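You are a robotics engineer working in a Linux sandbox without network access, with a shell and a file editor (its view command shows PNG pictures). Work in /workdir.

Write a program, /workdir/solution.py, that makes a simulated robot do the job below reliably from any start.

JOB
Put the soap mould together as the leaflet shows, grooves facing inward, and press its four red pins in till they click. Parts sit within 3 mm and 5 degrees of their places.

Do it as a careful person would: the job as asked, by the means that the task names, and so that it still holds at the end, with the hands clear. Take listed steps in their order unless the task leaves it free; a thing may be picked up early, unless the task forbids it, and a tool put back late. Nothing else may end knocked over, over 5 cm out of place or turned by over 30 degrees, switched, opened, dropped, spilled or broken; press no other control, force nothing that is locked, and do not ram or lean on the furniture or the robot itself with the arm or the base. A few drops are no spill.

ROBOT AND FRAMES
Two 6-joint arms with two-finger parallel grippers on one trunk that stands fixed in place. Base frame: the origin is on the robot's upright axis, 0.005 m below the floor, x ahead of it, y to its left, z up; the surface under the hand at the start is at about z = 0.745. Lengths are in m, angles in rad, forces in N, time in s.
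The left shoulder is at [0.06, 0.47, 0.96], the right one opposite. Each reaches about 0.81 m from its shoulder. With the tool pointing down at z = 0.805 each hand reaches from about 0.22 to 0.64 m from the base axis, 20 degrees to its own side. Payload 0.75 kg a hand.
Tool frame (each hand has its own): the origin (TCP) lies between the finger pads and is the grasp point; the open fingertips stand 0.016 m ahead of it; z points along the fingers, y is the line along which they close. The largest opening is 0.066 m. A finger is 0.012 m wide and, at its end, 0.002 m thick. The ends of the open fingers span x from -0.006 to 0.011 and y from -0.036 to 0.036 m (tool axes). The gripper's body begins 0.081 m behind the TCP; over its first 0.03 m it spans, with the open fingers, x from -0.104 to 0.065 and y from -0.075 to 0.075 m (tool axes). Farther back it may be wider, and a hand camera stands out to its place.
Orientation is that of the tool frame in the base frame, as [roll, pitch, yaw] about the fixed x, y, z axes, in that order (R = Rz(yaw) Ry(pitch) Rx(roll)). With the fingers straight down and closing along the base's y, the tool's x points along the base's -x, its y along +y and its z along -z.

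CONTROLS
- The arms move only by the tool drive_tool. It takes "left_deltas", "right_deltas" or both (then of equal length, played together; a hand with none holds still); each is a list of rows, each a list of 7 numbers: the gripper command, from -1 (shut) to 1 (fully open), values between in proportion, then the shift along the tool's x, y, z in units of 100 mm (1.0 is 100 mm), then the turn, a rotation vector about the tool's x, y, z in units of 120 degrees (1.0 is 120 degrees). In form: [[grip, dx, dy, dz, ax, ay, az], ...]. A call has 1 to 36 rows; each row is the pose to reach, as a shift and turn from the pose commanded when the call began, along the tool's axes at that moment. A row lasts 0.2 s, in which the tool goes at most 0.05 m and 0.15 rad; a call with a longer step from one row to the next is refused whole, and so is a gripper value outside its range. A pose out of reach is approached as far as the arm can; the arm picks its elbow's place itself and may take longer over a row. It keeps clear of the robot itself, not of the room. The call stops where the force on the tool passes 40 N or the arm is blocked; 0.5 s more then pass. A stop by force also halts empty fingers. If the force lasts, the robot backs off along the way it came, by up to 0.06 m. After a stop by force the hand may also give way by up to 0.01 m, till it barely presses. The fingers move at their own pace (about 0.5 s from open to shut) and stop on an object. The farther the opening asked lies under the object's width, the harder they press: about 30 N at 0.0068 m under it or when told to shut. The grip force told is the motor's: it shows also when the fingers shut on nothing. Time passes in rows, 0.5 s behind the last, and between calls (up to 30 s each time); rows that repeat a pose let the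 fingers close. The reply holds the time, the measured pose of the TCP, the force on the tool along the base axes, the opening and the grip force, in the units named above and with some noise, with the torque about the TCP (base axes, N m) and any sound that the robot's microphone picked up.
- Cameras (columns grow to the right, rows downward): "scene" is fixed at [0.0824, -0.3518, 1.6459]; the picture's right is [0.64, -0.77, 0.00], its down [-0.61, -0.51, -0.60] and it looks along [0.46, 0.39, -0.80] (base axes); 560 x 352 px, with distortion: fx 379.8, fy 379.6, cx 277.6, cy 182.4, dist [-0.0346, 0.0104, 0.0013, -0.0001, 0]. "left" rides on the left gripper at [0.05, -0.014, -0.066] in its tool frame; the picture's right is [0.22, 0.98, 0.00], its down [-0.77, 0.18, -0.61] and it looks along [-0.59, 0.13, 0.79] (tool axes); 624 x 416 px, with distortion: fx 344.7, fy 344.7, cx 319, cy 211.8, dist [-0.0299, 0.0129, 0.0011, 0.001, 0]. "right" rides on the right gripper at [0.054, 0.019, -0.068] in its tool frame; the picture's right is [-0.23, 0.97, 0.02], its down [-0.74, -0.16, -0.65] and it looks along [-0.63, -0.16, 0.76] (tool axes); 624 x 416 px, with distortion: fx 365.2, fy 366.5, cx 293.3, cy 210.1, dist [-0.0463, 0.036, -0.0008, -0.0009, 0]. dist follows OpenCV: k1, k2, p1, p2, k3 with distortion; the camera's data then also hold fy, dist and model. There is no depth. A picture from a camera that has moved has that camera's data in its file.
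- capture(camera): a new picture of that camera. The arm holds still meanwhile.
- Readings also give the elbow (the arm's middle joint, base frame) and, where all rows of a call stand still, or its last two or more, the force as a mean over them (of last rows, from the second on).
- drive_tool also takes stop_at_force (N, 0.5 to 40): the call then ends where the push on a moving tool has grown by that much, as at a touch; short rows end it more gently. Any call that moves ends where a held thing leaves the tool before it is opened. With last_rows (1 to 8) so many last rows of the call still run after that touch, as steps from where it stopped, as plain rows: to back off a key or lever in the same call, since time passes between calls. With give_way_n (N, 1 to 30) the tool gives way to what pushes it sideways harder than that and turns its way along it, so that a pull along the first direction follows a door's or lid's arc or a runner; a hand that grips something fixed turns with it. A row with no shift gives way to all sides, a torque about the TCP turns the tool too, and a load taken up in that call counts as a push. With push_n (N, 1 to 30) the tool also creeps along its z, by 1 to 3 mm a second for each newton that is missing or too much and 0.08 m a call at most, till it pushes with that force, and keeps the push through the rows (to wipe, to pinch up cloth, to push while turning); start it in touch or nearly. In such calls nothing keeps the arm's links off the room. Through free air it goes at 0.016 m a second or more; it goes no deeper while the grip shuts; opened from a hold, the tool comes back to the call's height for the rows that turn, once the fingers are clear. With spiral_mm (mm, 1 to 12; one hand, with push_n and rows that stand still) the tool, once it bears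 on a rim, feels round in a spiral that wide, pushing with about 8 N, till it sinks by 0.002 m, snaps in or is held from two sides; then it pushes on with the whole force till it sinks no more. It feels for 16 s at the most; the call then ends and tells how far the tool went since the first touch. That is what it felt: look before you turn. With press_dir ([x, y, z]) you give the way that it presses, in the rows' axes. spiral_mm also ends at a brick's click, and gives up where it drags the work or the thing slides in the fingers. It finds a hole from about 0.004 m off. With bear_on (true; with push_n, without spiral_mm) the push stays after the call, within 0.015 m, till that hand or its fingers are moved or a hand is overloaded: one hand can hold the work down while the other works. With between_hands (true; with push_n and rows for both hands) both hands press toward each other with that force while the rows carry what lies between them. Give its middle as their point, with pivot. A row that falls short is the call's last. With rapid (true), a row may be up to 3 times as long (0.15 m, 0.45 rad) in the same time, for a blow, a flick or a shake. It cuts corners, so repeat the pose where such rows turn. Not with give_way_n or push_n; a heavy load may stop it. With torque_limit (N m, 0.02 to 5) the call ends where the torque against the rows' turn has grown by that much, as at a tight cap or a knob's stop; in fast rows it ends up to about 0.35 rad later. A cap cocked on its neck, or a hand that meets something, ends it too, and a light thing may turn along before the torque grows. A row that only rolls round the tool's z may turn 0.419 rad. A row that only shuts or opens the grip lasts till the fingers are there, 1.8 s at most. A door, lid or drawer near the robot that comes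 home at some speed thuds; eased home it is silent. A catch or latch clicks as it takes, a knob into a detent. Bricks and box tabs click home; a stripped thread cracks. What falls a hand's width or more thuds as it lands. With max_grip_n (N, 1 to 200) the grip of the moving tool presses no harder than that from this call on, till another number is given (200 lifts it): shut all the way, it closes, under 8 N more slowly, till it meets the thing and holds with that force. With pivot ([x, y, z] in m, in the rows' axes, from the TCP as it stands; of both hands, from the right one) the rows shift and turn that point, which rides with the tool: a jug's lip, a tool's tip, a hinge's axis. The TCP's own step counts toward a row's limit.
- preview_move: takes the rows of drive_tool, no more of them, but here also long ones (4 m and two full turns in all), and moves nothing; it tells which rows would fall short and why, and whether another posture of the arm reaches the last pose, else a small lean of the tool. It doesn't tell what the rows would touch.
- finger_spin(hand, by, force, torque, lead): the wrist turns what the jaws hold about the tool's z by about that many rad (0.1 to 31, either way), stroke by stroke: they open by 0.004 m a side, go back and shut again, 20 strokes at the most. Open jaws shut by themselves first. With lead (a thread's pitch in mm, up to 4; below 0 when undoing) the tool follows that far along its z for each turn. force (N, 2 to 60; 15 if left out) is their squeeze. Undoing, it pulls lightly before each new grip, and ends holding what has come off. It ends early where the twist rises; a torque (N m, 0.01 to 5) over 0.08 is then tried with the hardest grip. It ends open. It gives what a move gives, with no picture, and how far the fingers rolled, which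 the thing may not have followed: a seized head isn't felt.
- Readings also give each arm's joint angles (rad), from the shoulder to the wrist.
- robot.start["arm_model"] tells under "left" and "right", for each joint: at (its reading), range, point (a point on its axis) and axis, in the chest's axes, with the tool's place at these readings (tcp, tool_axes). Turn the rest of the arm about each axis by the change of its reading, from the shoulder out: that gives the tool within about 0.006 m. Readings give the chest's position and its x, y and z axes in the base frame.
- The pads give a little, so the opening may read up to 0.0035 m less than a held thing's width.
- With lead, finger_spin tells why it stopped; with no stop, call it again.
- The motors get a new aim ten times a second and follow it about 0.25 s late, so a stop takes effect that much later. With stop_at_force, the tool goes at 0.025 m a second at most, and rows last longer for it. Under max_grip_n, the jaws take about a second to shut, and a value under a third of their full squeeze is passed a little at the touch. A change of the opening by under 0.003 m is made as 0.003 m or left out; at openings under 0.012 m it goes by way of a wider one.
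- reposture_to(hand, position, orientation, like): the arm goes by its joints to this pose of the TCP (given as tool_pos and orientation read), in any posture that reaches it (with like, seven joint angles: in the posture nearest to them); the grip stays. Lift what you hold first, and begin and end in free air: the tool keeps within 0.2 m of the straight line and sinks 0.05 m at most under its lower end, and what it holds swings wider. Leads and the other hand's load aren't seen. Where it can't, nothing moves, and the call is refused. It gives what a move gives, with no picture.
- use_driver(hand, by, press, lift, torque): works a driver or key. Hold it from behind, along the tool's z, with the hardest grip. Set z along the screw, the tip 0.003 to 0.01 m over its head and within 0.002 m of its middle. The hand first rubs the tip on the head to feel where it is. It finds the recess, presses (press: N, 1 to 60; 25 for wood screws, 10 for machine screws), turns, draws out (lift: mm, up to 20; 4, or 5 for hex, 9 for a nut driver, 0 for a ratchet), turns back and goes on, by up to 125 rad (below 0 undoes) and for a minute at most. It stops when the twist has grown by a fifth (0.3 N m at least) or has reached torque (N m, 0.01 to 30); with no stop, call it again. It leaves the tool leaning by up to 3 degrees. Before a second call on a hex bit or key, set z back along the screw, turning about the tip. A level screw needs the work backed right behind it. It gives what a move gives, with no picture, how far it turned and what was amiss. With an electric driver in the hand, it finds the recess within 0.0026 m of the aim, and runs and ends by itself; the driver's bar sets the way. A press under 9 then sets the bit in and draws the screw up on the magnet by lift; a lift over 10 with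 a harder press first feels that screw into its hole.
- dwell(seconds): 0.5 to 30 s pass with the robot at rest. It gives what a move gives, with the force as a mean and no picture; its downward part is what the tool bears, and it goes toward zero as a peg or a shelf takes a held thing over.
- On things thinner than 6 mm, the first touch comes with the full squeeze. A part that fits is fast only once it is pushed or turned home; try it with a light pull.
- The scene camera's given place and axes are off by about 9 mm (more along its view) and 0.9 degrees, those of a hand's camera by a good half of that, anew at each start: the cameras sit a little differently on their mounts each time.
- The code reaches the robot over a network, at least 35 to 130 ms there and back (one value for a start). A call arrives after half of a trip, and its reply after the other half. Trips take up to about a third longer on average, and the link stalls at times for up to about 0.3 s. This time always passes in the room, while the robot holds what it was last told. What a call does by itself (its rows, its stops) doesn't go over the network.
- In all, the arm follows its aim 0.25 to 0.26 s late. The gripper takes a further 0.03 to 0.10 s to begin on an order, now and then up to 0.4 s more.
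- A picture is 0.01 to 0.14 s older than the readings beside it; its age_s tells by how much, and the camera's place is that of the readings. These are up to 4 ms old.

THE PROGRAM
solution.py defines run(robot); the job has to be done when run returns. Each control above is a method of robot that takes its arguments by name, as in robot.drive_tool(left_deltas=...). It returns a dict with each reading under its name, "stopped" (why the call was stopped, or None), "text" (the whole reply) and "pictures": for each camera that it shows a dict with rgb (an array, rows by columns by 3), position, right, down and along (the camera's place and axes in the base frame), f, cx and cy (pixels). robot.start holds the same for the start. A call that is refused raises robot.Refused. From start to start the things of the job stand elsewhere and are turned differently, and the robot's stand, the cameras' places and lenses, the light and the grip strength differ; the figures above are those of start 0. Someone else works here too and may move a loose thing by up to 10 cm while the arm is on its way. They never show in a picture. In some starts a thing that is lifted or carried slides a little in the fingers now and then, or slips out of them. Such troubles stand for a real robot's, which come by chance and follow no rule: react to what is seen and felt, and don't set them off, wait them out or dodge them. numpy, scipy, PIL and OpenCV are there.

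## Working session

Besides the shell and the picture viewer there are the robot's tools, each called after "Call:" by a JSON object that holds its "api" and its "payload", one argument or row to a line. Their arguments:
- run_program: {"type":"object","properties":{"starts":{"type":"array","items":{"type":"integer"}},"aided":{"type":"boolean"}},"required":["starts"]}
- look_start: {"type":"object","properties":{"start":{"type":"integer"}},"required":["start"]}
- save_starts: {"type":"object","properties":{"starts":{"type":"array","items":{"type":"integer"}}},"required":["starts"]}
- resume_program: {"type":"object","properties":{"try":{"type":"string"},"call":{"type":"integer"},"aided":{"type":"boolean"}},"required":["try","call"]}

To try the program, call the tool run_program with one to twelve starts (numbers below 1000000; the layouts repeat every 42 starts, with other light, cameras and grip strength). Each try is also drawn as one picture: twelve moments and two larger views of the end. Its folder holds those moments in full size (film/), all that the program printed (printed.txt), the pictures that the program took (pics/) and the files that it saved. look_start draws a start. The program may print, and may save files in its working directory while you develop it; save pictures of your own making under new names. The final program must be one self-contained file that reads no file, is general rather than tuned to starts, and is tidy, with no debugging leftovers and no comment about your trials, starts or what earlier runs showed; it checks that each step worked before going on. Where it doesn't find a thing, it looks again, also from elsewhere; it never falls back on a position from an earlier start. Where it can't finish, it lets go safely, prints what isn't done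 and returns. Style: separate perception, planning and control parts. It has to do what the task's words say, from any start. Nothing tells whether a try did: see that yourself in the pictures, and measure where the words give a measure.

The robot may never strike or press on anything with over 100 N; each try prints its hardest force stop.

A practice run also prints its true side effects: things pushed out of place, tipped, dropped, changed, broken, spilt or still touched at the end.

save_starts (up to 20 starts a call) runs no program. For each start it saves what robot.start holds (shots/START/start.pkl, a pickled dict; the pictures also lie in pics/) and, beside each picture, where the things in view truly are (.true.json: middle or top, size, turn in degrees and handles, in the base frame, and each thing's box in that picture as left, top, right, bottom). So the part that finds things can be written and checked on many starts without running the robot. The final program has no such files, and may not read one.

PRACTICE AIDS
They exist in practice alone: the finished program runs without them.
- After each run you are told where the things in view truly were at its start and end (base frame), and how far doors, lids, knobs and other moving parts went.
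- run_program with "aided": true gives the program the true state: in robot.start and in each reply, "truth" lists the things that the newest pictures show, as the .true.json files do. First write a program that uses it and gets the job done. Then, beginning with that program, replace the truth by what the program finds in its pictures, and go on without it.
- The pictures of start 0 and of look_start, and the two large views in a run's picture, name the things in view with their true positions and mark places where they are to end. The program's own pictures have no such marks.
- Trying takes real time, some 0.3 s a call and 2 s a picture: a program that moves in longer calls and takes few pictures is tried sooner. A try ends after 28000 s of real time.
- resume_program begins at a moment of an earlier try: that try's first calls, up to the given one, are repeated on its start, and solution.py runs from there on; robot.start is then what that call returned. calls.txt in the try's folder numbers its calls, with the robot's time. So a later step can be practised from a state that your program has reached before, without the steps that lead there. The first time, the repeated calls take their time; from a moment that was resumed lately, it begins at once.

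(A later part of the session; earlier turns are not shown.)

```bash
cd /workdir && cat src/f_planning.py src/g_routes.py src/h_driver.py
```

```text
# ==================================================================================================
# Planning: ways through free air, and places to look from
# ==================================================================================================

ELBOW_ROOM = 0.025  # kept from everything in free air
JOINT_PACE = np.array([1.6, 1.6, 1.3, 1.0, 1.0, 1.0])  # relative time that a radian takes


def travel(start, goal):
    return length((goal - start) * JOINT_PACE)


def gap_between(first, second):
    """The gap between two sets of balls, or between each pair of many."""
    (a, a_radii), (b, b_radii) = first, second
    squares = (a * a).sum(-1)[..., :, None] + (b * b).sum(-1)[..., None, :] - 2 * a @ b.swapaxes(-1, -2)
    return (np.sqrt(np.abs(squares)) - a_radii[:, None] - b_radii).min((-1, -2))


def room(bench, arm, joints):
    """The free room round an arm and its load in each of these postures."""
    balls = arm.balls(joints, loaded=True)
    return np.minimum(bench.clearance(*balls), gap_between(balls, bench.other(arm).balls(loaded=True)))


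def joint_path(corners, step):
    legs = [np.linspace(a, b, int(travel(a, b) / step) + 2)[1:] for a, b in zip(corners, corners[1:])]
    return np.vstack([corners[0], *legs])


def plan_transit(bench, arm, goal):
    """Postures by way of which the arm gets to the goal without touching anything."""
    start, lift = arm.joints, np.array([0, -1, 0, 0, 0, 0])
    ends, vias = room(bench, arm, np.array([start, goal])), [[]]
    for amount in (0.08, 0.16, 0.3, 0.5):
        first, last = start + amount * lift, goal + amount * lift
        vias += [[first], [last], [(first + last) / 2], [first, last]]
        for waist in (start[0], goal[0], 0):
            vias.append([first, np.r_[waist, REST[1:3], (start + goal)[3:] / 2], last])
    scatter = np.random.default_rng(0).normal(size=(40, 6)) * [0.3, 0.3, 0.3, 0.6, 0.4, 0.6]
    vias += [[start + 0.1 * lift, (start + goal) / 2 + 0.3 * lift + s, goal + 0.1 * lift] for s in scatter]
    ways = [np.array([start, *(np.clip(q, JOINT_LOW, JOINT_HIGH) for q in via), goal]) for via in vias]
    for way in sorted(ways, key=lambda way: travel(way[:-1], way[1:]).sum()):
        path = joint_path(way, 0.06)
        needed = np.minimum(ends[0] + 0.03 * travel(start, path), ends[1] + 0.03 * travel(path, goal))
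        if (room(bench, arm, path) > np.minimum(needed, ELBOW_ROOM) - 0.003).all():
            return way
    raise Setback(f"the {arm.side} arm finds no free way")


def viewpoints(arm, target, distances, slants):
    """Postures from which the camera has the target in the part of its picture that is free."""
    bearings = [(distance, slant, azimuth) for distance in distances for slant in np.multiply(slants, DEG)
                for azimuth in np.linspace(0, 2 * np.pi, int(24 * np.sin(slant)) + 1, endpoint=False)]
    distance, slant, azimuth = np.array(bearings).T[..., None]
    cameras = (shift(*target) @ turn("z", azimuth) @ turn("y", slant + np.pi) @ shift(z=-distance)
               @ turn("z", np.arange(0, 360, 20) * DEG) @ turn("x", -0.25))
    joints = arm.solve(cameras.reshape(-1, 4, 4) @ inverse(arm.eye))
    return joints[joint_margin(joints) > 0.1]


def first_free(bench, arm, postures, others=()):
    """The first of these postures that has room, also when the other arm takes some other postures."""
    for batch in np.array_split(postures, len(postures) // 40 + 1):
        x, y, _ = arm.tool(batch)[:, :3, 3].T
        free = (room(bench, arm, batch) > 1.2 * ELBOW_ROOM) & (x < 0.72) & (np.abs(y) < 0.6)
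        for other in others:
            free &= gap_between(arm.balls(batch), bench.other(arm).balls(other, loaded=True)) > ELBOW_ROOM
        if free.any():
            return batch[free.argmax()]
    raise Setback(f"the {arm.side} hand finds no place to look from")


def plan_look(bench, arm, target, distance, earlier=()):
    """A handy posture to look down on a target, from another direction than the earlier views."""
    postures = viewpoints(arm, target, (distance, 1.3 * distance), (0, 12, 24, 36, 48))
    sight = arm.camera(postures)[:, :3, 3] - target
    cost = 0.3 * travel(arm.joints, postures) - 3 * unit(sight)[:, 2] + 2 * length(sight) / distance
    for view in earlier:
        cost += 4 * np.maximum(0.55 - length(unit(sight) - unit(view.pose[:3, 3] - target)), 0)
    return first_free(bench, arm, postures[np.argsort(cost)])


def plan_watch(bench, arm, marks, others):
    """A posture from which to measure best how some points on the other hand's load lie in the level.

    The other arm will take the given postures; the marks are where they lie in the first of them.
    """
    middle, lens = marks.mean(0), View(arm.picture, [arm], arm)
    postures = viewpoints(arm, middle, (0.15, 0.19, 0.24, 0.3, 0.38), (15, 30, 42, 54, 64, 73))
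    cameras = arm.camera(postures)
    local, rays = apply(inverse(cameras), marks), cameras[:, None, :3, 3] - marks
    pixels, directions = lens.pixels(local), unit(rays)
    shows = np.all([lens.shows(pixels + step) for step in grid((-12, 12), (-12, 12))], 0) & (local[..., 2] > 0.03)
    for centre, radius in zip(*bench.other(arm).balls(others[0])):
        along = np.clip((directions * (centre - marks)).sum(-1), 0, length(rays))
        shows &= length(marks + along[..., None] * directions - centre) > radius
    for k, mark in enumerate(marks):
        shows[:, k] &= cast_rays(mark, directions[:, k], bench.resting)[0] > length(rays[:, k])
    sharpness = shows * (0.002 * length(rays)) ** -2
    sighting = (np.eye(3) - directions[..., None] * directions[..., None, :]) * sharpness[..., None, None]
    levers = np.array([np.c_[np.eye(3), np.cross(mark - middle, np.eye(3))] for mark in marks])
    information = (levers.swapaxes(1, 2) @ sighting @ levers).sum(1)
    covariance = np.linalg.inv(information + np.linalg.inv(flat_spread(0.002, 0.02, 0.6 * MM, 0.02)))
    variance = np.einsum("mai,nij,maj->nm", levers[:, :2], covariance, levers[:, :2], optimize=True)
    cost = np.sqrt(variance.max(1)) / MM + 0.025 * travel(arm.joints, postures) + 0.3 * (1 - shows.mean(1))
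    posture = first_free(bench, arm, postures[np.argsort(cost)], others)
    k = np.argmin(length(postures - posture)); note(" watch", cost[k], shows[k] * 1, rays[k].mean(0) / MM)  #DBG
    return posture


def plan_calibration(bench, arm, count):
    """Postures that show the base and together tell most about the arm's errors, in a handy order."""
    middle = bench.base.middle
    postures = viewpoints(arm, middle, (0.2, 0.27, 0.36), (0, 15, 30, 45))
    centres, radii = arm.balls(postures)
    safe = (centres[..., 2] - radii).min(1) > bench.table + 0.11
    safe &= (apply(inverse(bench.base.pose), centres)[..., 1] + radii).max(1) < 0.1
    postures = postures[safe & (np.abs(postures[:, 3]) < 1.6)]
    postures = postures[room(bench, arm, postures) > 0.05]
    errors, cameras = arm.errors, arm.camera(postures)
    changed = [motion @ cameras for motion in (*shift(*0.03 * np.eye(3)), turn("z", 0.03))]
    changed.append(frame(cameras[:, :3, :3], middle + 1.03 * (cameras[:, :3, 3] - middle)))
    for change in np.diag(ERROR_SPREAD):
        arm.set_errors(errors + change)
        changed.append(arm.camera(postures))
    arm.set_errors(errors)
    slopes = [offset(poses, cameras) / np.repeat(CAMERA_SLACK, 3) for poses in changed]
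    gains = np.einsum("ink,jnk,n->nij", slopes, slopes, 0.25 / length(cameras[:, :3, 3] - middle))
    known, chosen = np.eye(len(slopes)), []
    for _ in range(count):
        worth = np.linalg.slogdet(known + gains)[1]
        worth[chosen] = -np.inf
        chosen.append(worth.argmax())
        known += gains[chosen[-1]]
    chosen.sort(key=lambda k: postures[k, 5])
    trip = [postures[chosen.pop(0)]]
    while chosen:
        trip.append(postures[chosen.pop(travel(trip[-1], postures[chosen]).argmin())])
    return trip
# ==================================================================================================
# Planning: grasps, and the route of a part from the table to its seat
# ==================================================================================================

HOVER = 0.06  # how far over a grasp or a seat the straight moves begin
HAND_OVER_COST = 4.0
LEANS = np.array([0, 4, 7, 10, 13]) * DEG  # a long wall let go at such a lean settles upright
FINGER_LEVELS = np.array([16, 12, 8, 4, 0, -5, -10, -16, -23, -32, -42, -52]) * MM


@dataclass
class Grasps:
    """Ways to hold a part: the TCP's poses in the part's frame, the widths gripped, and costs."""
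    poses: np.ndarray
    widths: np.ndarray
    costs: np.ndarray

    def __getitem__(self, index):
        return Grasps(self.poses[index], self.widths[index], self.costs[index])

    def best(self, extra_costs, count):
        """A varied choice of those that are cheapest with these costs added."""
        costs, chosen = self.costs + extra_costs, []
        marks, crowding = apply(self.poses, [[0, 0, 0], [0.05, 0, -0.1]]).reshape(-1, 6), 0
        while len(chosen) < count and np.isfinite((costs + crowding).min()):
            chosen.append(np.argmin(costs + crowding))
            crowding = np.maximum(crowding, 2 - length(marks - marks[chosen[-1]]) / 0.03)
            crowding[chosen] = np.inf
        return Grasps(self.poses, self.widths, costs)[np.array(chosen, int)]


def bar_grasps(part):
    """Grasps over any long edge or face of a wall or divider, tilted along its length."""
    size_x, size_y, size_z = part.size
    places, tilts = span(size_x / 2 - 0.032, 0.014), np.array([-41, -35, -27, -15, 0, 15, 27, 35, 41])
    across = grid(places, tilts, (0, 180), [0], (0.021, 0.014), [size_y], [size_z])
    below = grid(span(0.04, 0.04), (-50, -25, 0, 25, 50), (0, 180), [180], [0.015], [size_y], [size_z])
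    flat = grid(span(0.04, 0.04), (-20, 0, 20), (0, 180), (-90, 90), [min(size_y, 0.011)], [size_z], [size_y])
    place, tilt, flip, roll, depth, width, height = np.vstack([across, below, flat]).T
    poses = (shift(place, 0, size_z / 2) @ turn("x", roll * DEG) @ shift(z=height / 2 - depth)
             @ turn("y", np.pi + tilt * DEG) @ turn("z", flip * DEG) @ shift(z=-FINGERTIP))
    lever = 0.055 if "wall" in part.kind else 0.06
    return Grasps(poses, width, (place / lever) ** 2 + (tilt / 50) ** 2 + 0.7 * (depth < 0.02))


def pin_grasps(part):
    """Grasps on the head, which serve to set the pin, and on the shaft, which serve to pass it on."""
    heights = np.array([PIN_LENGTH - HEAD_LENGTH / 2, 32, 22]) * MM * part.scale
    height, tilt, flip, roll = grid(heights, (0, 25, 40, 48, 54, 60, 72, 85, 100, 115, 130), (0, 180),
                                    (0, 90, 180, 270)).T
    head = height == heights[0]
    poses = (shift(z=height) @ turn("z", roll * DEG) @ turn("y", np.pi + tilt * DEG) @ turn("z", flip * DEG)
             @ shift(z=np.where(head, 0.005, 0.0035) - FINGERTIP))
    return Grasps(poses, 2 * np.where(head, HEAD_RADIUS, PIN_RADIUS) * MM * part.scale, 1.0 * ~head)


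def grasps_of(part):
    return pin_grasps(part) if part.kind == "pin" else bar_grasps(part)


def shortage(value, enough, least):
    """A cost that grows to 1 as a value falls from enough to the least that will do."""
    return np.where(value < least, np.inf, (np.maximum(enough - value, 0) / (enough - least)) ** 2)


def reach_costs(arm, tools, margin):
    """Costs of the postures for these tool poses and for hovering over them."""
    costs = [shortage(joint_margin(arm.solve(shift(z=z) @ tools)), 0.35, margin) for z in (0, HOVER + 0.03)]
    return 1.5 * np.maximum(*costs)


def body_costs(bench, arm, tools, least):
    centres, radii = arm.balls(arm.solve(tools))
    body = slice(2 * len(FINGER_BALLS), None)
    return shortage(bench.clearance(centres[:, body], radii[body]), 0.022, least)


def finger_room(bench, tools, openings, ignore, levels=FINGER_LEVELS):
    """How far the fingers stay from the things near them as they come straight down to these poses."""
    points = finger_points(0, levels).reshape(-1, 3)
    outward = np.outer(np.repeat([0.5, -0.5], len(points) // 2), [0, 1, 0])
    points = apply(tools, points + openings[:, None, None] * outward)
    points = np.concatenate([points + [0, 0, z] for z in (0, 0.008, 0.02, 0.035)], 1)
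    return bench.clearance(points, 0, ignore, table=False)


def pick_openings(bench, part, tools, widths):
    """For each grasp, the opening that best clears the part and its neighbours, and a cost."""
    margins, costs = np.array([0.007, 0.005, 0.0035, 0.0025]), []
    for margin in margins:
        tips = finger_room(bench, tools, widths + 2 * margin, [part], FINGER_LEVELS[:1])
        flanks = finger_room(bench, tools, widths + 2 * margin, [part])
        costs.append(3 * shortage(margin, 0.007, 0.002) + 4 * shortage(tips, 0.006, 0)
                     + 6 * shortage(flanks, 0.004, -0.009))
    return widths + 2 * margins[np.argmin(costs, 0)], np.min(costs, 0)


def pick_costs(bench, arm, part, grasps, margin=0.1):
    tools = part.pose @ grasps.poses
    costs = reach_costs(arm, tools, margin)
    lowest = apply(tools, finger_points(0.02, FINGER_LEVELS[:1]).reshape(-1, 3))[..., 2].min(1)
    costs += shortage(lowest - bench.table, 0.0015, -0.001) + shortage(-np.abs(tools[:, 2, 1]), -0.1, -0.75)
    if (left := np.isfinite(costs)).any():
        costs[left] += body_costs(bench, arm, tools[left], 0.005)
    if (left := np.isfinite(costs)).any():
        costs[left] += pick_openings(bench, part, tools[left], grasps.widths[left])[1]
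    return costs


def seat_variants(part):
    """The poses, from its seat, in which a part may be let go; and their costs."""
    if part.kind == "long wall":
        edge = shift(y=part.size[1] / 2)
        return edge @ turn("x", -LEANS) @ inverse(edge), (LEANS > 0) + (LEANS / (8 * DEG)) ** 2
    steps = {"short wall": 1, "pin": 24}.get(part.kind, 2)
    return turn("z", np.arange(steps) * 2 * np.pi / steps), np.zeros(steps)


def place_costs(bench, arm, part, index, grasps, margin=0.1):
    """Costs (variants x grasps) of setting a part into a seat."""
    variants, extra = seat_variants(part)
    proud = shift(z=0.006 * (part.kind == "pin"))
    tools = ((proud @ bench.seat_pose(part.kind, index) @ variants)[:, None] @ grasps.poses).reshape(-1, 4, 4)
    costs = np.where(tools[:, 2, 2] < -0.35, np.repeat(extra, len(grasps.poses)) + 1 + tools[:, 2, 2], np.inf)
    if (left := np.isfinite(costs)).any():
        costs[left] += reach_costs(arm, tools[left], margin)
    if (left := np.isfinite(costs)).any():
        costs[left] += body_costs(bench, arm, tools[left], 0.06 * margin)
    if (left := np.isfinite(costs)).any():
        openings = np.tile(grasps.widths, len(variants))[left] + 0.012
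        costs[left] += shortage(finger_room(bench, tools[left], openings, [part]), 0.008, 0.035 * margin)
    return costs.reshape(len(variants), -1)


def meeting_poses(bench, part):
    """Poses between the arms at which a part may change hands."""
    angles = grid(np.arange(0, 360, 30), (-90, -45, 0, 45, 90), np.arange(0, 360, 45)) * DEG
    angles = angles[(np.abs(angles[:, 1]) < 1) | (angles[:, 2] == 0)]
    attitudes = turn("z", angles[:, 0]) @ turn("y", angles[:, 1]) @ turn("x", angles[:, 2])
    places = shift(*grid([0.38], (-0.07, 0.07), [bench.table + 0.17]).T)
    return (places[:, None] @ attitudes @ shift(z=-part.size[2] / 2)).reshape(-1, 4, 4)


def meeting_costs(bench, arm, grasps, poses):
    """Costs (grasps x poses) of holding a part at meeting poses, and of drawing back from them."""
    tools = poses @ grasps.poses[:, None]
    costs = np.where(tools[..., 2, 2] < 0.15, 1 + tools[..., 2, 2], np.inf)
    for back in (0, HOVER):
        left = np.isfinite(costs)
        costs[left] += shortage(joint_margin(arm.solve(tools[left] @ shift(z=-back))), 0.5, 0.2)
    hand, left = arm.hand_balls(0.04), np.isfinite(costs)
    lowest = (apply(tools[left], hand[:, :3])[..., 2] - hand[:, 3]).min(1)
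    costs[left] += shortage(lowest - bench.table, 0.12, 0.06)
    return costs


def hand_over_costs(bench, part, giver, given, taken):
    """Costs (given x taken grasps) of passing a part to the other hand."""
    poses, hands, ease = meeting_poses(bench, part), [], []
    for arm, grasps in ((giver, given), (bench.other(giver), taken)):
        balls = np.array([arm.hand_balls(width + 0.014) for width in grasps.widths])
        hands.append((apply(grasps.poses, balls[..., :3]), balls[0, :, 3]))
        ease.append(meeting_costs(bench, arm, grasps, poses))
    gaps = np.array([gap_between((centres, hands[0][1]), hands[1]) for centres in hands[0][0]])
    best = np.array([(row + ease[1]).min(1) for row in ease[0]])
    return HAND_OVER_COST + 2 * shortage(gaps, 0.03, 0.008) + 0.3 * best


@dataclass
class Route:
    """The hands and grasps by which a part goes to a seat."""
    cost: float
    part: Part = None
    index: int = None
    holds: tuple = ()  # (arm, grasp) in turn


def plan_route(bench, part, index, most_hand_overs, bound=np.inf):
    """The cheapest route from where the part is, on the table or in a hand, if any is under the bound."""
    grasps, sources, sinks, best = grasps_of(part), {}, {}, Route(bound)
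    holder = next((arm for arm in bench.arms if arm.load is part), None)
    for arm in bench.arms:
        own = grasps[arm.clears(part, grasps.poses)]
        placing = place_costs(bench, arm, part, index, own).min(0)
        sinks[arm] = own.best(placing, 30)
        if arm is holder:
            own = Grasps(inverse(arm.hold)[None], np.array([arm.opening + 0.002]), np.zeros(1))
            picking, placing = 0, place_costs(bench, arm, part, index, own, margin=0.03).min(0)
        else:
            picking = np.inf if holder else pick_costs(bench, arm, part, own)
        sources[arm], direct = own.best(picking, 30), own.best(picking + placing, 1)
        if direct.costs.size and direct.costs[0] < best.cost:
            best = Route(direct.costs[0], part, index, [(arm, direct[0])])
    for count, arm in itertools.product(range(1, most_hand_overs + 1), bench.arms):
        hands = [arm, bench.other(arm), arm][:count + 1]
        first, last = sources[arm], sinks[hands[-1]]
        if first.costs.min(initial=np.inf) + last.costs.min(initial=np.inf) + count * HAND_OVER_COST >= best.cost:
            continue
        between = [grasps[hands[1].clears(part, grasps.poses)].best(0, 100)] if count == 2 else []
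        stages, costs, chains = [first, *between, last], first.costs, [[k] for k in range(len(first.costs))]
        for giver, given, taken in zip(hands, stages, stages[1:]):
            table = costs[:, None] + hand_over_costs(bench, part, giver, given, taken) + taken.costs
            costs, chains = table.min(0), [chains[j] + [k] for k, j in enumerate(table.argmin(0))]
        if costs.min() < best.cost:
            holds = [(hand, stage[k]) for hand, stage, k in zip(hands, stages, chains[costs.argmin()])]
            best = Route(costs.min(), part, index, holds)
    return best


def plan_meeting(bench, giver, grasp):
    """The pose at which the giver is to hold its load out for the other hand to take it by a grasp."""
    taker, poses = bench.other(giver), meeting_poses(bench, giver.load)
    held = Grasps(inverse(giver.hold)[None], None, None)
    costs = meeting_costs(bench, giver, held, poses)[0] + meeting_costs(bench, taker, grasp[None], poses)[0]
    giving, taking = giver.solve(poses @ held.poses), taker.solve(poses @ grasp.poses)
    costs += 0.15 * (travel(giver.joints, giving) + travel(taker.joints, taking)) + 0.5 * (1 - poses[:, 2, 2])
    for k in np.argsort(costs)[:np.isfinite(costs).sum()]:
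        balls = giver.balls(giving[k]), taker.balls(taking[k], grasp.widths + 0.014)
        free = min(bench.clearance(*giver.balls(giving[k], loaded=True)), bench.clearance(*balls[1]))
        if gap_between(*balls) > 0.004 and free > ELBOW_ROOM:
            return poses[k]
    raise Setback("the hands find no place to meet")
# ==================================================================================================
# Control: driving the soft arms. A joint moves only once its command leads it by more than its
# friction; the force readings tell how much of that friction it bears.
# ==================================================================================================

ROW_SHIFT, ROW_TURN = 0.1, 120 * DEG  # the units of drive_tool
FREE_PACE, LOADED_PACE, SLOW_PACE = (0.042, 0.13), (0.036, 0.12), (0.012, 0.06)  # most in one row
JOINT_GRAIN = np.array([0.6, 0.8, 1.2, 1.5, 1.5, 1.5]) * 1e-3  # the least motion that shows
SAG = np.array([0, -10, 5, 2, -5, 0]) * 1e-3  # the lead that bears the arm's weight
STICTION = np.array([4.6, 36, 4.6, 2.5, 1.2, 2.5]) * 1e-3  # the shoulder's is per metre of reach
STIFFNESS = np.array([130, 300, 280, 60, 60, 40])  # N m per rad
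EASE = np.array([0.6, 0.85, 0.4, 0, 0, 0])  # the share of its friction that an idle joint may bear
DRAG_DOWN, DRAG_UP, WALL_WEIGHT = 2.3, 4.1, 0.7  # N, as they show at the wrist


def read_joints(reading, side):
    tcp = frame(Rotation.from_euler("xyz", reading[f"{side}_orientation"]).as_matrix(),
                np.subtract(reading[f"{side}_tool_pos"], SHOULDER[side]))
    return solve_joints(tcp)


def lead(joints, share):
    """By how much the command leads the joints when they bear these shares of their friction."""
    reach = length(link_frames(joints)[3][:2, 3])
    return SAG + share * STICTION * [1, reach, 1, 1, 1, 1]


class Driver:
    """Turns joint paths into rows for drive_tool, and keeps the arms' models up to date."""

    def __init__(self, robot):
        self.robot, self.arms = robot, []
        for side in SIDES:
            tool = shift(*SHOULDER[side]) @ link_frames(read_joints(robot.start, side))[-1]
            picture = robot.capture(camera=side)["pictures"][side]
            self.arms.append(Arm(side, inverse(tool) @ camera_pose(picture), picture))
        self.strain, self.push, self.clicks = {}, {}, 0
        self.take_in(robot.start)
        self.command = {arm: arm.joints for arm in self.arms}
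        self.jaws = {arm: FULL_OPENING for arm in self.arms}

    def take_in(self, reading):
        self.reading = {key: value for key, value in reading.items() if key != "pictures"}  #DBG
        self.clicks += "click" in reading.get("text", "").lower()
        for arm in self.arms:
            arm.joints, arm.opening = read_joints(reading, arm.side), reading[f"{arm.side}_opening"]
            wrist = apply(arm.tool(), [0, 0, -WRIST_TO_TCP])
            wrench = np.r_[reading[f"{arm.side}_ft_force"], reading[f"{arm.side}_wrist_torque"]]
            torques = -arm.jacobian(wrist).T @ wrench
            self.push[arm] = torques[1] / length(wrist[:2] - arm.mount[:2, 3]) - DRAG_DOWN
            self.strain[arm] = torques / [0.15, 1, 0.8, 0.08, 0.08, 0.08]
            self.strain[arm][1] = 1 + 2 * self.push[arm] / (DRAG_DOWN + DRAG_UP)
            if arm.load:
                arm.load.pose = arm.tool() @ arm.hold
                self.push[arm] += WALL_WEIGHT * ("wall" in arm.load.kind)

    def send(self, arm, commands):
        """Plays joint commands, one to a row; tells whether all of them ran."""
        start, stopped = arm.joints, False
        for first in range(0, len(commands), 36):
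            batch = np.array(commands[first:first + 36])
            moves = inverse(link_frames(self.command[arm])[-1]) @ link_frames(batch)[-1]
            rows = offset(moves, np.eye(4)) / np.repeat([ROW_SHIFT, ROW_TURN], 3)
            grip = np.full(len(rows), np.clip(2 * self.jaws[arm] / FULL_OPENING - 1, -1, 1))
            reply = self.robot.drive_tool(**{f"{arm.side}_deltas": np.c_[grip, rows].tolist()})
            self.take_in(reply)
            self.command[arm], stopped = batch[-1], bool(reply["stopped"])
            if stopped:
                break
        if stopped or self.push[arm] < 1.5:
            self.correct_command(arm, arm.joints[0] - start[0], 1.0 if stopped else 0.6)
        return not stopped

    def correct_command(self, arm, waist_motion, gain):
        """The motors' aim drifts, so the record of it is drawn toward what the readings imply."""
        share = np.clip(self.strain[arm], [-1, -1.8, -1.5, -1, -1, -1], 1.1)
        share[0] = np.clip((self.command[arm] - arm.joints - SAG)[0] / STICTION[0], -1, 1)
        if abs(waist_motion) > 2 * JOINT_GRAIN[0]:
            share[0] = np.sign(waist_motion)
        implied = arm.joints + lead(arm.joints, share)
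        self.command[arm] = self.command[arm] + gain * (implied - self.command[arm])

    @staticmethod
    def rows(commands, pace, fewest=1):
        """Thins a path of joint commands out to as few rows as the pace allows."""
        commands = joint_path(commands, 0.008 / fewest)
        poses = link_frames(commands)[-1]
        steps = offset(poses[1:], poses[:-1])
        time = np.r_[0, np.cumsum(np.maximum(length(steps[:, :3]) / pace[0], length(steps[:, 3:]) / pace[1]))]
        count = max(int(time[-1]) + 1, fewest)
        return [*commands[np.searchsorted(time, np.arange(1, count) * time[-1] / count)], commands[-1]]

    def transit(self, arm, way):
        rows = self.rows([self.command[arm], *way[1:] + SAG], LOADED_PACE if arm.load else FREE_PACE)
        if not self.send(arm, rows + rows[-1:]) or travel(arm.joints, way[-1]) > 0.25:
            raise Setback(f"the {arm.side} arm was stopped on its way")

    def glide(self, arm, goal, pace=SLOW_PACE, wiggle=0.0):
        """Takes the tool along a straight line; with a wiggle slowly, the wrist swaying by that angle."""
        twist = offset(goal, arm.tool())
        count = int(max(length(twist[:3]) / 0.002, length(twist[3:]) / 0.01)) + 2
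        path = arm.solve(nudge(arm.tool(), np.linspace(0, twist, count)[1:]))
        if joint_margin(path).min() < min(joint_margin(arm.joints) - 0.02, -0.08):
            raise Setback(f"the {arm.side} arm cannot reach that far")
        commands, reached = [self.command[arm]], arm.joints
        for joints in path:
            moving = np.abs(joints - reached) > JOINT_GRAIN
            commands.append(np.where(moving, joints + lead(joints, np.sign(joints - reached)), commands[-1]))
            reached = np.where(moving, joints, reached)
        rows = self.rows(commands[1:], pace, 28 if wiggle else 1) if count > 2 else []
        if wiggle and rows:
            phase = np.arange(1, len(rows) + 1)[:, None]
            sway = wiggle * np.sin(phase * [1.05, 0.8, 0.5]) * np.minimum((len(rows) - phase) / 4, 1)
            wrist = np.linalg.solve(arm.jacobian(np.zeros(3))[3:, 3:], sway.T).T
            rows = list(rows + np.c_[np.zeros_like(wrist), wrist])
        return self.send(arm, self.rows(commands[:2], FREE_PACE) + rows)

    def trim(self, arm, points, misses, weights):
        """Makes up small misses of points that ride with the tool, by those joints that do it best.

        Each joint that is moved, and more so one that is reversed, adds an error of its own.
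        """
        start, options = arm.joints, []
        slopes = np.vstack([weight @ arm.jacobian(point)[:3] for point, weight in zip(points, weights)])
        wanted = np.concatenate([weight @ miss for miss, weight in zip(misses, weights)])
        present, width = self.command[arm] - start - SAG, lead(start, 1) - SAG
        for used in grid(*[(0, 1)] * 6):
            columns = slopes * used
            change = np.linalg.solve(columns.T @ columns + np.eye(6) / 0.1 ** 2, columns.T @ wanted)
            scatter = JOINT_GRAIN ** 2 + 1.5e-4 * np.abs(np.sign(change) * width - present)
            options.append((np.sum((columns @ change - wanted) ** 2) + (columns ** 2 @ scatter).sum(), change))
        change = min(options, key=lambda option: option[0])[1]
        at_ease = np.clip(present, -EASE * width, EASE * width)
        command = start + SAG + np.where(change != 0, change + np.sign(change) * width, at_ease)
        self.send(arm, self.rows([self.command[arm], command], FREE_PACE))
        note("   trim", change * 1e3, (arm.joints - start) * 1e3, self.push[arm])  #DBG

    def settle(self, arm, goal, marks, tolerances, riding=np.eye(4), tries=5):
        """Trims a frame that rides with the tool to a goal, till its marks are within tolerances."""
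        weights = goal[:3, :3].T / np.array(tolerances)[..., None]
        for attempt in range(tries + 1):
            points = apply(arm.tool() @ riding, marks)
            misses = apply(goal, marks) - points
            note("  settle", misses[:2] @ goal[:3, :3] / MM)  #DBG
            if np.abs(weights @ misses[..., None]).max() < 1 + 0.1 * attempt:
                return True
            if attempt == tries or self.push[arm] > 2.5:
                return False
            self.trim(arm, points, misses, weights)

    def press(self, arm, point, force):
        """Leans a point that rides with the tool straight down, with about this force."""
        bend = -force * arm.jacobian(point)[2] / STIFFNESS
        command = arm.joints + bend + lead(arm.joints, np.clip(bend / 0.005, -1, 1))
        rows = self.rows([self.command[arm], command], (0.004, 0.02))
        return self.send(arm, rows + rows[-1:])

    def set_jaws(self, arm, opening, rows=2):
        self.jaws[arm] = opening
        self.send(arm, [self.command[arm]] * rows)
```

```bash
cd /workdir && cat src/i_skills.py src/j_job.py dev/harness.py dev/load.py dev/show.py dev/tr.py tools/build.py
```

```text
# ==================================================================================================
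# Control: looking, picking, handing over and setting in
# ==================================================================================================

def hold_basis(arm):
    """Turns twists about the fingertips, along the tool's axes, into twists of the load."""
    tool = arm.tool()
    axes, lever = tool[:3, :3], arm.load.pose[:3, 3] - apply(tool, [0, 0, 0.01])
    return np.block([[axes, np.cross(axes.T, lever).T], [np.zeros((3, 3)), axes]])


def hold_spread(arm, looseness):
    """How unsure the load's pose is: mostly along the pads, and a little by the arm's readings."""
    basis = hold_basis(arm) * looseness * [0.003, 0.0005, 0.003, 0.02, 0.06, 0.012]
    return basis @ basis.T + spread(0.3 * MM, 0.0015)


class Skills:
    def __init__(self, driver, bench):
        self.driver, self.bench = driver, bench

    def go(self, arm, posture):
        """Takes an arm to a posture through free air, sending the other one to rest if need be."""
        other = self.bench.other(arm)
        if not other.load and gap_between(arm.balls(posture, loaded=True), other.balls()) < ELBOW_ROOM:
            self.driver.transit(other, plan_transit(self.bench, other, REST))
        try:
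            way = plan_transit(self.bench, arm, posture)
        except Setback:
            if other.load:
                raise
            self.driver.transit(other, plan_transit(self.bench, other, REST))
            way = plan_transit(self.bench, arm, posture)
        self.driver.transit(arm, way)

    def look(self, arm, target, distance, earlier=()):
        self.go(arm, plan_look(self.bench, arm, target, distance, earlier))
        return self.driver.capture(arm)

    def relocate(self, part, views):
        """Fits a resting part and its neighbours anew; tells whether it is still about where it was."""
        bench, before = self.bench, part.pose
        twists = sliding_twists(before, span(0.006, 0.001), span(0.005, 0.001), span(0.02, 0.005))
        quality = try_pose(views, part, bench.parts, part_spread(part), twists)
        note(" relocate", part.kind, quality, offset(part.pose, before) * 1e3)  #DBG
        keep("relocate", views, part, bench.parts)  #DBG
        if quality < 0.3:
            part.pose = before
            return False
        for other in bench.resting:
            if other is not part and other not in bench.mould and part.gap_to(other) < 0.04:
                before = other.pose
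                if try_pose(views, other, bench.parts, part_spread(other)) < 0.3:
                    other.pose = before
        return True

    def measure_hold(self, arm, views, looseness=1.0):
        """Finds how the load lies in the hand; gives the quality of the fit."""
        part, before = arm.load, arm.hold
        slides = grid(span(0.006, 0.001), [0], span(0.006, 0.001), [0], span(0.08, 0.01), [0])
        quality = try_pose(views, part, self.bench.parts, hold_spread(arm, looseness), slides @ hold_basis(arm).T)
        if quality > 0.3:
            arm.hold = inverse(arm.tool()) @ part.pose
        part.pose = arm.tool() @ arm.hold
        note(" hold", quality, offset(arm.hold @ inverse(before), np.eye(4)) * 1e3, arm.opening / MM)  #DBG
        keep("hold", views, part, self.bench.parts)  #DBG
        return quality

    def grip(self, arm, part, width):
        self.driver.set_jaws(arm, 0, rows=4)
        note(" grip", arm.opening / MM, width / MM, self.driver.reading[f"{arm.side}_gripper_force"])  #DBG
        if not -0.0055 < arm.opening - width < 0.003:
            self.driver.set_jaws(arm, width + 0.012)
            return False
        arm.load, arm.hold = part, inverse(arm.tool()) @ part.pose
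        return True

    def pick(self, arm, part, grasp):
        driver, bench = self.driver, self.bench
        driver.jaws[arm] = FULL_OPENING
        self.go(arm, arm.solve(shift(z=HOVER) @ part.pose @ grasp.poses))
        if not self.relocate(part, [driver.capture(arm)]):
            raise Setback(f"the {part.kind} is not where it was")
        goal = part.pose @ grasp.poses
        driver.jaws[arm] = pick_openings(bench, part, goal[None], grasp.widths[None])[0][0]
        over = shift(z=0.022 if part.kind == "pin" else 0.03) @ goal
        driver.glide(arm, over)
        driver.settle(arm, over, [0.003, 0.001, 0.003])
        driver.glide(arm, goal)
        driver.settle(arm, goal, [0.0015, 0.001, 0.0015], tries=2)
        held = self.grip(arm, part, grasp.widths)
        driver.glide(arm, shift(z=HOVER + 0.01) @ arm.tool(), free=False)
        if not held:
            raise Setback(f"the {arm.side} hand missed the {part.kind}")
        self.measure_hold(arm, [driver.capture(arm)])

    def hand_over(self, giver, grasp):
        driver, bench = self.driver, self.bench
        taker, part = bench.other(giver), giver.load
        driver.jaws[taker] = FULL_OPENING
        self.go(giver, giver.solve(plan_meeting(bench, giver, grasp) @ inverse(giver.hold)))
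        self.go(taker, taker.solve(part.pose @ grasp.poses @ shift(z=-HOVER)))
        self.measure_hold(giver, [driver.capture(taker), driver.capture(giver)])
        goal = part.pose @ grasp.poses
        driver.jaws[taker] = grasp.widths + 0.014
        driver.glide(taker, goal @ shift(z=-0.03))
        driver.settle(taker, goal @ shift(z=-0.03), [0.003, 0.002, 0.004])
        driver.glide(taker, goal)
        driver.settle(taker, goal, [0.0015, 0.0008, 0.0015])
        if not self.grip(taker, part, grasp.widths):
            driver.glide(taker, taker.tool() @ shift(z=-HOVER))
            raise Setback(f"the {taker.side} hand missed the {part.kind}")
        giver.load = None
        driver.set_jaws(giver, giver.opening + 0.018)
        driver.glide(giver, giver.tool() @ shift(z=-HOVER), LOADED_PACE)
        driver.set_jaws(giver, FULL_OPENING, rows=1)
        self.measure_hold(taker, [driver.capture(taker), driver.capture(giver)])

    def watch(self, arm, looseness):
        """Measures the load against the mould with both hands' cameras."""
        bench, part = self.bench, arm.load
        views = [self.driver.capture(each) for each in bench.arms]
        before, base_before = part.pose, bench.base.pose  #DBG
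        groups = [([part], hold_spread(arm, looseness)), (bench.mould, flat_spread(0.4 * MM, 0.002))]
        result = fit(views, bench.parts, groups)
        arm.hold = inverse(arm.tool()) @ part.pose
        note("  watch", result.quality(part), result.quality(*bench.mould), offset(part.pose, before) * 1e3, offset(bench.base.pose, base_before)[[0, 1, 5]] * 1e3)  #DBG
        keep("watch", views, part, bench.parts)  #DBG
        return views

    def align(self, arm, goal_of, marks, tolerance, tries=8):
        """Trims the load till its marks are where a goal puts them, within tolerances along its axes."""
        for attempt in range(tries):
            self.watch(arm, 0.15)
            goal, points = goal_of(), apply(arm.load.pose, marks)
            misses = apply(goal, marks) - points
            weights = goal[:3, :3].T / tolerance[..., None]
            note("  align", misses @ goal[:3, :3] / MM)  #DBG
            if np.abs(weights @ misses[..., None]).max() < 1 + 0.08 * attempt:
                return True
            self.driver.trim(arm, points, misses, weights)
        return False

    def set_in(self, arm, index):
        driver, bench = self.driver, self.bench
        part, watcher = arm.load, bench.other(arm)
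        held = Grasps(inverse(arm.hold)[None], np.array([arm.opening + 0.002]), None)
        variant = seat_variants(part)[0][place_costs(bench, arm, part, index, held, 0.03).argmin()]

        def goal(height):
            return shift(z=height) @ bench.seat_pose(part.kind, index) @ variant

        def lower(height, **options):
            driver.glide(arm, goal(height) @ inverse(arm.hold), **options)

        entry = {"long wall": 0.004, "short wall": 0.0215, "pin": 0.052}.get(part.kind, 0.038) * part.scale
        clear = 0.075 if part.kind in ("pin", "short divider", "long divider") else 0.06
        x, _, z = part.size
        if part.kind == "pin":
            marks, tolerance = np.array([[0, 0, 0], [0, 0, z]]), np.array([[0.7, 0.7, 2], [2, 2, 9]]) * MM
            sights = grid([0], [0], (0, 0.01, 0.03, 0.045))
        else:
            marks = np.array([[-x / 2, 0, 0], [x / 2, 0, 0], [0, 0, z]])
            tolerance = np.array([[0.6, 0.5, 2], [0.6, 0.5, 2], [3, 1, 9]]) * MM
            sights = grid((-x / 2, -x / 4, x / 4, x / 2), [0], (0.55 * z, z))
        driver.jaws[watcher] = FULL_OPENING
        postures = [arm.solve(goal(height) @ inverse(arm.hold)) for height in (entry, 0, clear)]
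        self.go(arm, postures[-1])
        self.go(watcher, plan_watch(bench, watcher, apply(goal(entry + 0.004), sights), postures))
        self.measure_hold(arm, [driver.capture(watcher), driver.capture(arm)])
        lower(entry + 0.012)
        self.watch(arm, 0.5)
        lower(entry + 0.003)
        checkpoint(self.job, "over")  #DBG
        self.align(arm, lambda: goal(entry + 0.003), marks, tolerance)
        for height in (entry - 0.004, entry - 0.012, -0.002):
            if height > 0 or height == -0.002:
                lower(height, free=False)
                self.watch(arm, 0.5)
                note(" sunk", height / MM, (apply(part.pose, marks) - apply(goal(0), marks)) @ goal(0)[:3, :3] / MM, np.array(driver.reading[f"{arm.side}_ft_force"]))  #DBG
        arm.load, part.seat = None, index
        driver.set_jaws(arm, arm.opening + 0.016)
        driver.glide(arm, shift(z=HOVER) @ arm.tool(), free=False)
        driver.set_jaws(arm, FULL_OPENING, rows=1)
        views = [driver.capture(each) for each in bench.arms]
        part.pose = bench.seat_pose(part.kind, index)
        rest = [each for each in bench.mould if each is not part]
        result = fit(views, bench.parts, [([part], spread(0.002, 0.015)), (rest, flat_spread(0.4 * MM, 0.002))])
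        seat = bench.seat_pose(part.kind, index)
        note("PLACED", part.kind, index, result.quality(part), (apply(part.pose, marks) - apply(seat, marks)) @ seat[:3, :3] / MM)  #DBG
        keep("placed", views, part, bench.parts)  #DBG
# ==================================================================================================
# The job
# ==================================================================================================

NOMINAL_TABLE = 0.745


class Job:
    def __init__(self, robot):
        self.driver = Driver(robot)
        self.bench = Bench(self.driver.arms, NOMINAL_TABLE)
        self.skills = Skills(self.driver, self.bench)
        self.skills.job = self  #DBG

    def locate_base(self):
        bench, views = self.bench, [self.driver.capture()]
        for arm in bench.arms:
            self.skills.go(arm, REST)
        base = find_base(views + [self.driver.capture()], bench.table)
        for x, y in ((0.46, 0.06), (0.46, -0.06), (0.46, 0.2), (0.46, -0.2), (0.36, 0.01)):
            if base is None:
                arm = bench.arms[y < 0]
                base = find_base([self.skills.look(arm, np.array([x, y, bench.table]), 0.42)], bench.table)
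                self.skills.go(arm, REST)
        if base is None:
            raise Setback("the mould's base is not to be seen")
        bench.base = base

    def calibrate_arms(self):
        bench, views = self.bench, []
        for arm in bench.arms:
            for posture in plan_calibration(bench, arm, 11):
                self.skills.go(arm, posture)
                views.append(self.driver.capture(arm))
            self.skills.go(arm, REST)
        self.cal = calibrate(bench.arms, bench.base, views)
        bench.table = bench.base.pose[2, 3]
        bench.parts = [bench.base, find_leaflet(self.cal + [self.driver.capture()], bench)]

    def take_stock(self):
        bench, views = self.bench, []
        for arm, sign in zip(bench.arms, (1, -1)):
            for x, y in ((0.28, 0.02), (0.34, 0.24), (0.56, 0.22), (0.47, 0.35), (0.6, 0.44), (0.38, 0.46)):
                views.append(self.skills.look(arm, np.array([x, sign * y, bench.table]), 0.35))
        self.survey = views
        bench.outline = find_outline(views, bench.table)
        for kind in ("long wall", "short wall", "long divider", "short divider"):
            bench.parts += find_bars(views, bench, kind, len(SEATS[kind]), HOLDER_FLOOR * MM * ("divider" in kind))
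        bench.parts += find_bars(views, bench, "block", 1) + [place_holder(bench)]
        bench.parts += find_pins(views, bench, 4)

    def install(self, kind, index):
        bench, skills, route = self.bench, self.skills, Route(np.inf)
        for part in bench.parts:
            if part.kind == kind and part.seat is None:
                found = plan_route(bench, part, index, 2, route.cost)
                route = found if found.part else route
        note("ROUTE", harness.rdesc(route))  #DBG
        if not route.part:
            raise Setback(f"no way to put in a {kind}")
        arm, grasp = route.holds[0]
        skills.pick(arm, route.part, grasp)
        for taker, grasp in route.holds[1:]:
            skills.hand_over(arm, grasp)
            arm = taker
        checkpoint(self, "held")  #DBG
        skills.set_in(arm, index)

    def work(self):
        if self.bench.outline is None:
            self.locate_base()
            self.calibrate_arms()
            self.take_stock()
            checkpoint(self, "survey")  #DBG
            self.cal = self.survey = None
        for kind, seats in SEATS.items():
            for index in range(len(seats)):
                if not any(part.kind == kind and part.seat == index for part in self.bench.parts):
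                    self.install(kind, index)
                    checkpoint(self, f"{kind}{index}")  #DBG


def run(robot):
    Job(robot).work()
import numpy as np,cv2,pickle,os,sys,time,json,glob,traceback,io
G=None;LOG=None;STATE={'call':0,'time':0,'truth':None}
def fmt(x):
    if isinstance(x,(float,np.floating)):return f'{x:.3f}'
    if isinstance(x,np.ndarray):return '['+' '.join(f'{v:.1f}' for v in x.ravel())+']'
    return str(x)
def note(*a):
    s=f"{STATE['call']:4d} {STATE['time']:6.1f} "+' '.join(fmt(x) for x in a)
    if LOG:LOG.write(s+'\n');LOG.flush()
    else:print(s)
def draw(view,parts,scene=None,zoom=1,mask=False):
    im=cv2.resize(view.rgb[:,:,::-1],None,fx=zoom,fy=zoom,interpolation=cv2.INTER_CUBIC).copy()
    for t in G['trace_all']([view],parts,scene or parts,3):
        w=t.match(1.)[1]
        for p,a,b in zip(t.origin,w,t.weight):
            if b>0:cv2.circle(im,(int((p[0]+.5)*zoom*16-8),int((p[1]+.5)*zoom*16-8)),14,(0,255,0) if a>.3*b else(255,0,255),-1,16,4)
    if mask:cv2.drawContours(im,[c*zoom for c in cv2.findContours(view.hidden,cv2.RETR_LIST,1)[0]],-1,(0,255,255))
    return im
class P(pickle.Pickler):
    def persistent_id(s,o):
        if isinstance(o,Recorder):return 'robot'
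        if isinstance(o,type) and o.__module__==G['__name__'] and G.get(o.__name__) is o:return o.__name__
class U(pickle.Unpickler):
    def persistent_load(s,n):return STATE.get('robot') if n=='robot' else G[n]
def dump(o,f):
    with open(f,'wb') as h:P(h).dump(o)
def undump(f):return U(open(f,'rb')).load()
def checkpoint(job,name):
    if LOG:note('CHECKPOINT',name);dump(job,f"ck_{STATE['call']:04d}_{name.replace(' ','_')}.pkl")
def keep(name,*o):
    if LOG:dump(o,f"k_{STATE['call']:04d}_{name.replace(' ','_')}.pkl")
class Recorder:
    def __init__(s,robot):s.robot=robot;s.start=robot.start;s.Refused=robot.Refused;s.f=open('rec.pkl','wb');s.put('start',{},robot.start)
    def put(s,n,kw,r):
        r=dict(r);r['pictures']={c:{k:v for k,v in p.items() if k!='rgb'} for c,p in r.get('pictures',{}).items()}
        pickle.dump((STATE['call'],n,kw,r),s.f);s.f.flush()
    def __getattr__(s,n):
        def call(**kw):
            try:r=getattr(s.robot,n)(**kw)
            except Exception as e:note('REFUSED',e);raise
            STATE['call']+=1;STATE['time']=r.get('time',STATE['time']);STATE['truth']=r.get('truth');s.put(n,kw,r)
            if n!='capture':
                ex=[l for l in r['text'].split('\n') if not l.startswith(('time','left_','right_','chest')) and 'joints allow' not in l]
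                if ex or r['stopped']:note('TEXT',r['stopped'],ex)
            return r
        return call
def main(robot,g,run,resume=None,action=None):
    global G,LOG
    G=g;LOG=open('notes.txt','w');t=time.process_time();t0=time.time()
    if resume:STATE['call']=int(os.path.basename(resume).split('_')[1])
    R=STATE['robot']=Recorder(robot)
    try:
        if resume:
            note('RESUME',resume);job=undump(resume)
            if action:exec(compile(open(action).read(),action,'exec'),G);G['act'](job)
            else:job.work()
        elif action:exec(compile(open(action).read(),action,'exec'),G);G['act'](G['Job'](R))
        else:run(R)
    except Exception:note('CRASH',traceback.format_exc());print(traceback.format_exc()[-600:])
    finally:note('END cpu',time.process_time()-t,'real',time.time()-t0)
def records(d):
    f=open(d+'/rec.pkl','rb');out=[]
    try:
        while 1:out.append(pickle.load(f))
    except EOFError:return out
def gdesc(part,g):
    P=g.poses;tip=P[:3,3]+.016*P[:3,2]
    if part.kind=='pin':return f"h{tip[2]*1e3:.0f} a{np.degrees(np.arccos(-P[2,2])):.0f}{'u' if P[2,0]>0 else 'd'}"
    return f"x{tip[0]*1e3:.0f} z{tip[2]*1e3:.0f} t{np.degrees(np.arctan2(-P[0,2],-P[2,2])):.0f}{'u' if P[2,0]>0 else 'd'}"+(' flat' if abs(P[2,1])>.5 else '')
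def rdesc(r):return f"{r.cost:.1f} "+(f"{r.part.kind}>{r.index} "+' > '.join(a.side[0].upper()+' '+gdesc(r.part,g) for a,g in r.holds) if r.part else '')
import sys,pickle,glob,time,os;sys.path[:0]=['/workdir/dev','/workdir/tools']
from mont import mont
for _f in sorted(glob.glob('/workdir/src/[a-z]_*.py')):exec(compile(open(_f).read(),_f,'exec'))
np.set_printoptions(linewidth=200,suppress=True,precision=2)
import harness
from harness import note,draw,checkpoint,keep,undump,dump,records
harness.G=globals()
NAMES={'long mould wall':'long wall','short mould wall':'short wall','long divider':'long divider','short divider':'short divider','locking pin':'pin','pin block':'block','divider holder':'holder','mould base':'base','soap mould leaflet':'leaflet'}
SHAPES["guard"]=Shape().add_solid((1000,200,260),"white")
def truth_of(d,upto=1e9):
    T={}
    for c,n,kw,r in records(d):
        if c>upto:break
        for t in r.get('truth') or []:
            if not any(k[0]==t['name'] and length(np.subtract(k[1],t['centre']))<.004 for k in T):T[(t['name'],tuple(t['centre']))]=t
    return list(T.values())
def true_parts(d,base):
    T=truth_of(d);b=[t for t in T if t['name']=='mould base'][0]
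    f=lambda t:shift(*t['centre'][:2],t['foot_top_z'][0])@turn('z',t['yaw']*DEG)
    M=base.pose@inverse(f(b));out=[]
    for t in T:
        p=Part(NAMES[t['name']],M@f(t),base.scale);p.t=t;p.c=apply(M,t['centre']);out.append(p)
    return out
def surveys():
    for f in sorted(glob.glob('/workdir/runs/01[0-2]_*/ck_*survey.pkl')):
        j=undump(f)
        if len(j.cal)>10:yield os.path.dirname(f),j
"""show.py run call... [raw] : draws kept views"""
from load import *
d=sys.argv[1];ims=[]
zoom=int(os.environ.get('Z',1))
for c in sys.argv[2:]:
    if not c.isdigit():continue
    f=glob.glob(f'{d}/k_{int(c):04d}_*')[0];views,part,parts=undump(f)[:3]
    for v in views:
        im=draw(v,[] if 'raw' in sys.argv else parts if 'all' in sys.argv else [part],parts,zoom)
        if zoom>1:
            u,w=(v.project(part.middle)[0]*zoom).astype(int);u=np.clip(u-312,0,im.shape[1]-624);w=np.clip(w-208,0,im.shape[0]-416);im=im[w:w+416,u:u+624]
        ims.append(im)
mont(ims,'/workdir/tmp/a.png',2,1.0)
"""tr.py run from to name : true places in the base's frame, changes only"""
from load import *
d,a,b,name=sys.argv[1],int(sys.argv[2]),int(sys.argv[3]),sys.argv[4]
seen=set();B=None
for c,n,kw,r in records(d):
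    T=r.get('truth') or []
    for t in T:
        if t['name']=='mould base':B=shift(*t['centre'][:2],t['foot_top_z'][0])@turn('z',((t['yaw']%180)-180)*DEG);bt=t
    for t in T:
        k=(t['name'],tuple(t['centre']),t['yaw'],tuple(t['foot_top_z']))
        if k in seen:continue
        seen.add(k)
        if a<=c<=b and (name in t['name'] or t['name']=='mould base') and B is not None:
            p=apply(inverse(B),t['centre'])/MM
            if (abs(p[0])<150 and abs(p[1])<120 and p[2]<110) or 'any' in sys.argv:print(c,t['name'],p.round(1),'yaw',t['yaw'],'z',((np.array(t['foot_top_z'])-B[2,3])/MM).round(),{k:v for k,v in t.items() if k not in('name','centre','yaw','foot_top_z','size','box','boxes')} if 'more' in sys.argv else '')
"""build.py final | [resume=ck.pkl] [action=file.py]"""
import sys,glob,re
src='\n\n'.join(open(f).read() for f in sorted(glob.glob('/workdir/src/[a-z]_*.py')))
if 'final' in sys.argv:
    src=''.join(l for l in src.splitlines(True) if '#DBG' not in l)
else:
    o=dict(a.split('=') for a in sys.argv[1:]);o={k:glob.glob('/workdir/'+v)[0] for k,v in o.items()};print(o)
    src+=f'''

import sys;sys.path.insert(0,'/workdir/dev');import harness
from harness import note,checkpoint,keep
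cv2.setNumThreads(1)
_run=run
def run(robot):harness.main(robot,globals(),_run,**{o!r})
'''
compile(src,'solution.py','exec')
open('/workdir/solution.py','w').write(src);print(len(src.splitlines()),'lines')
```

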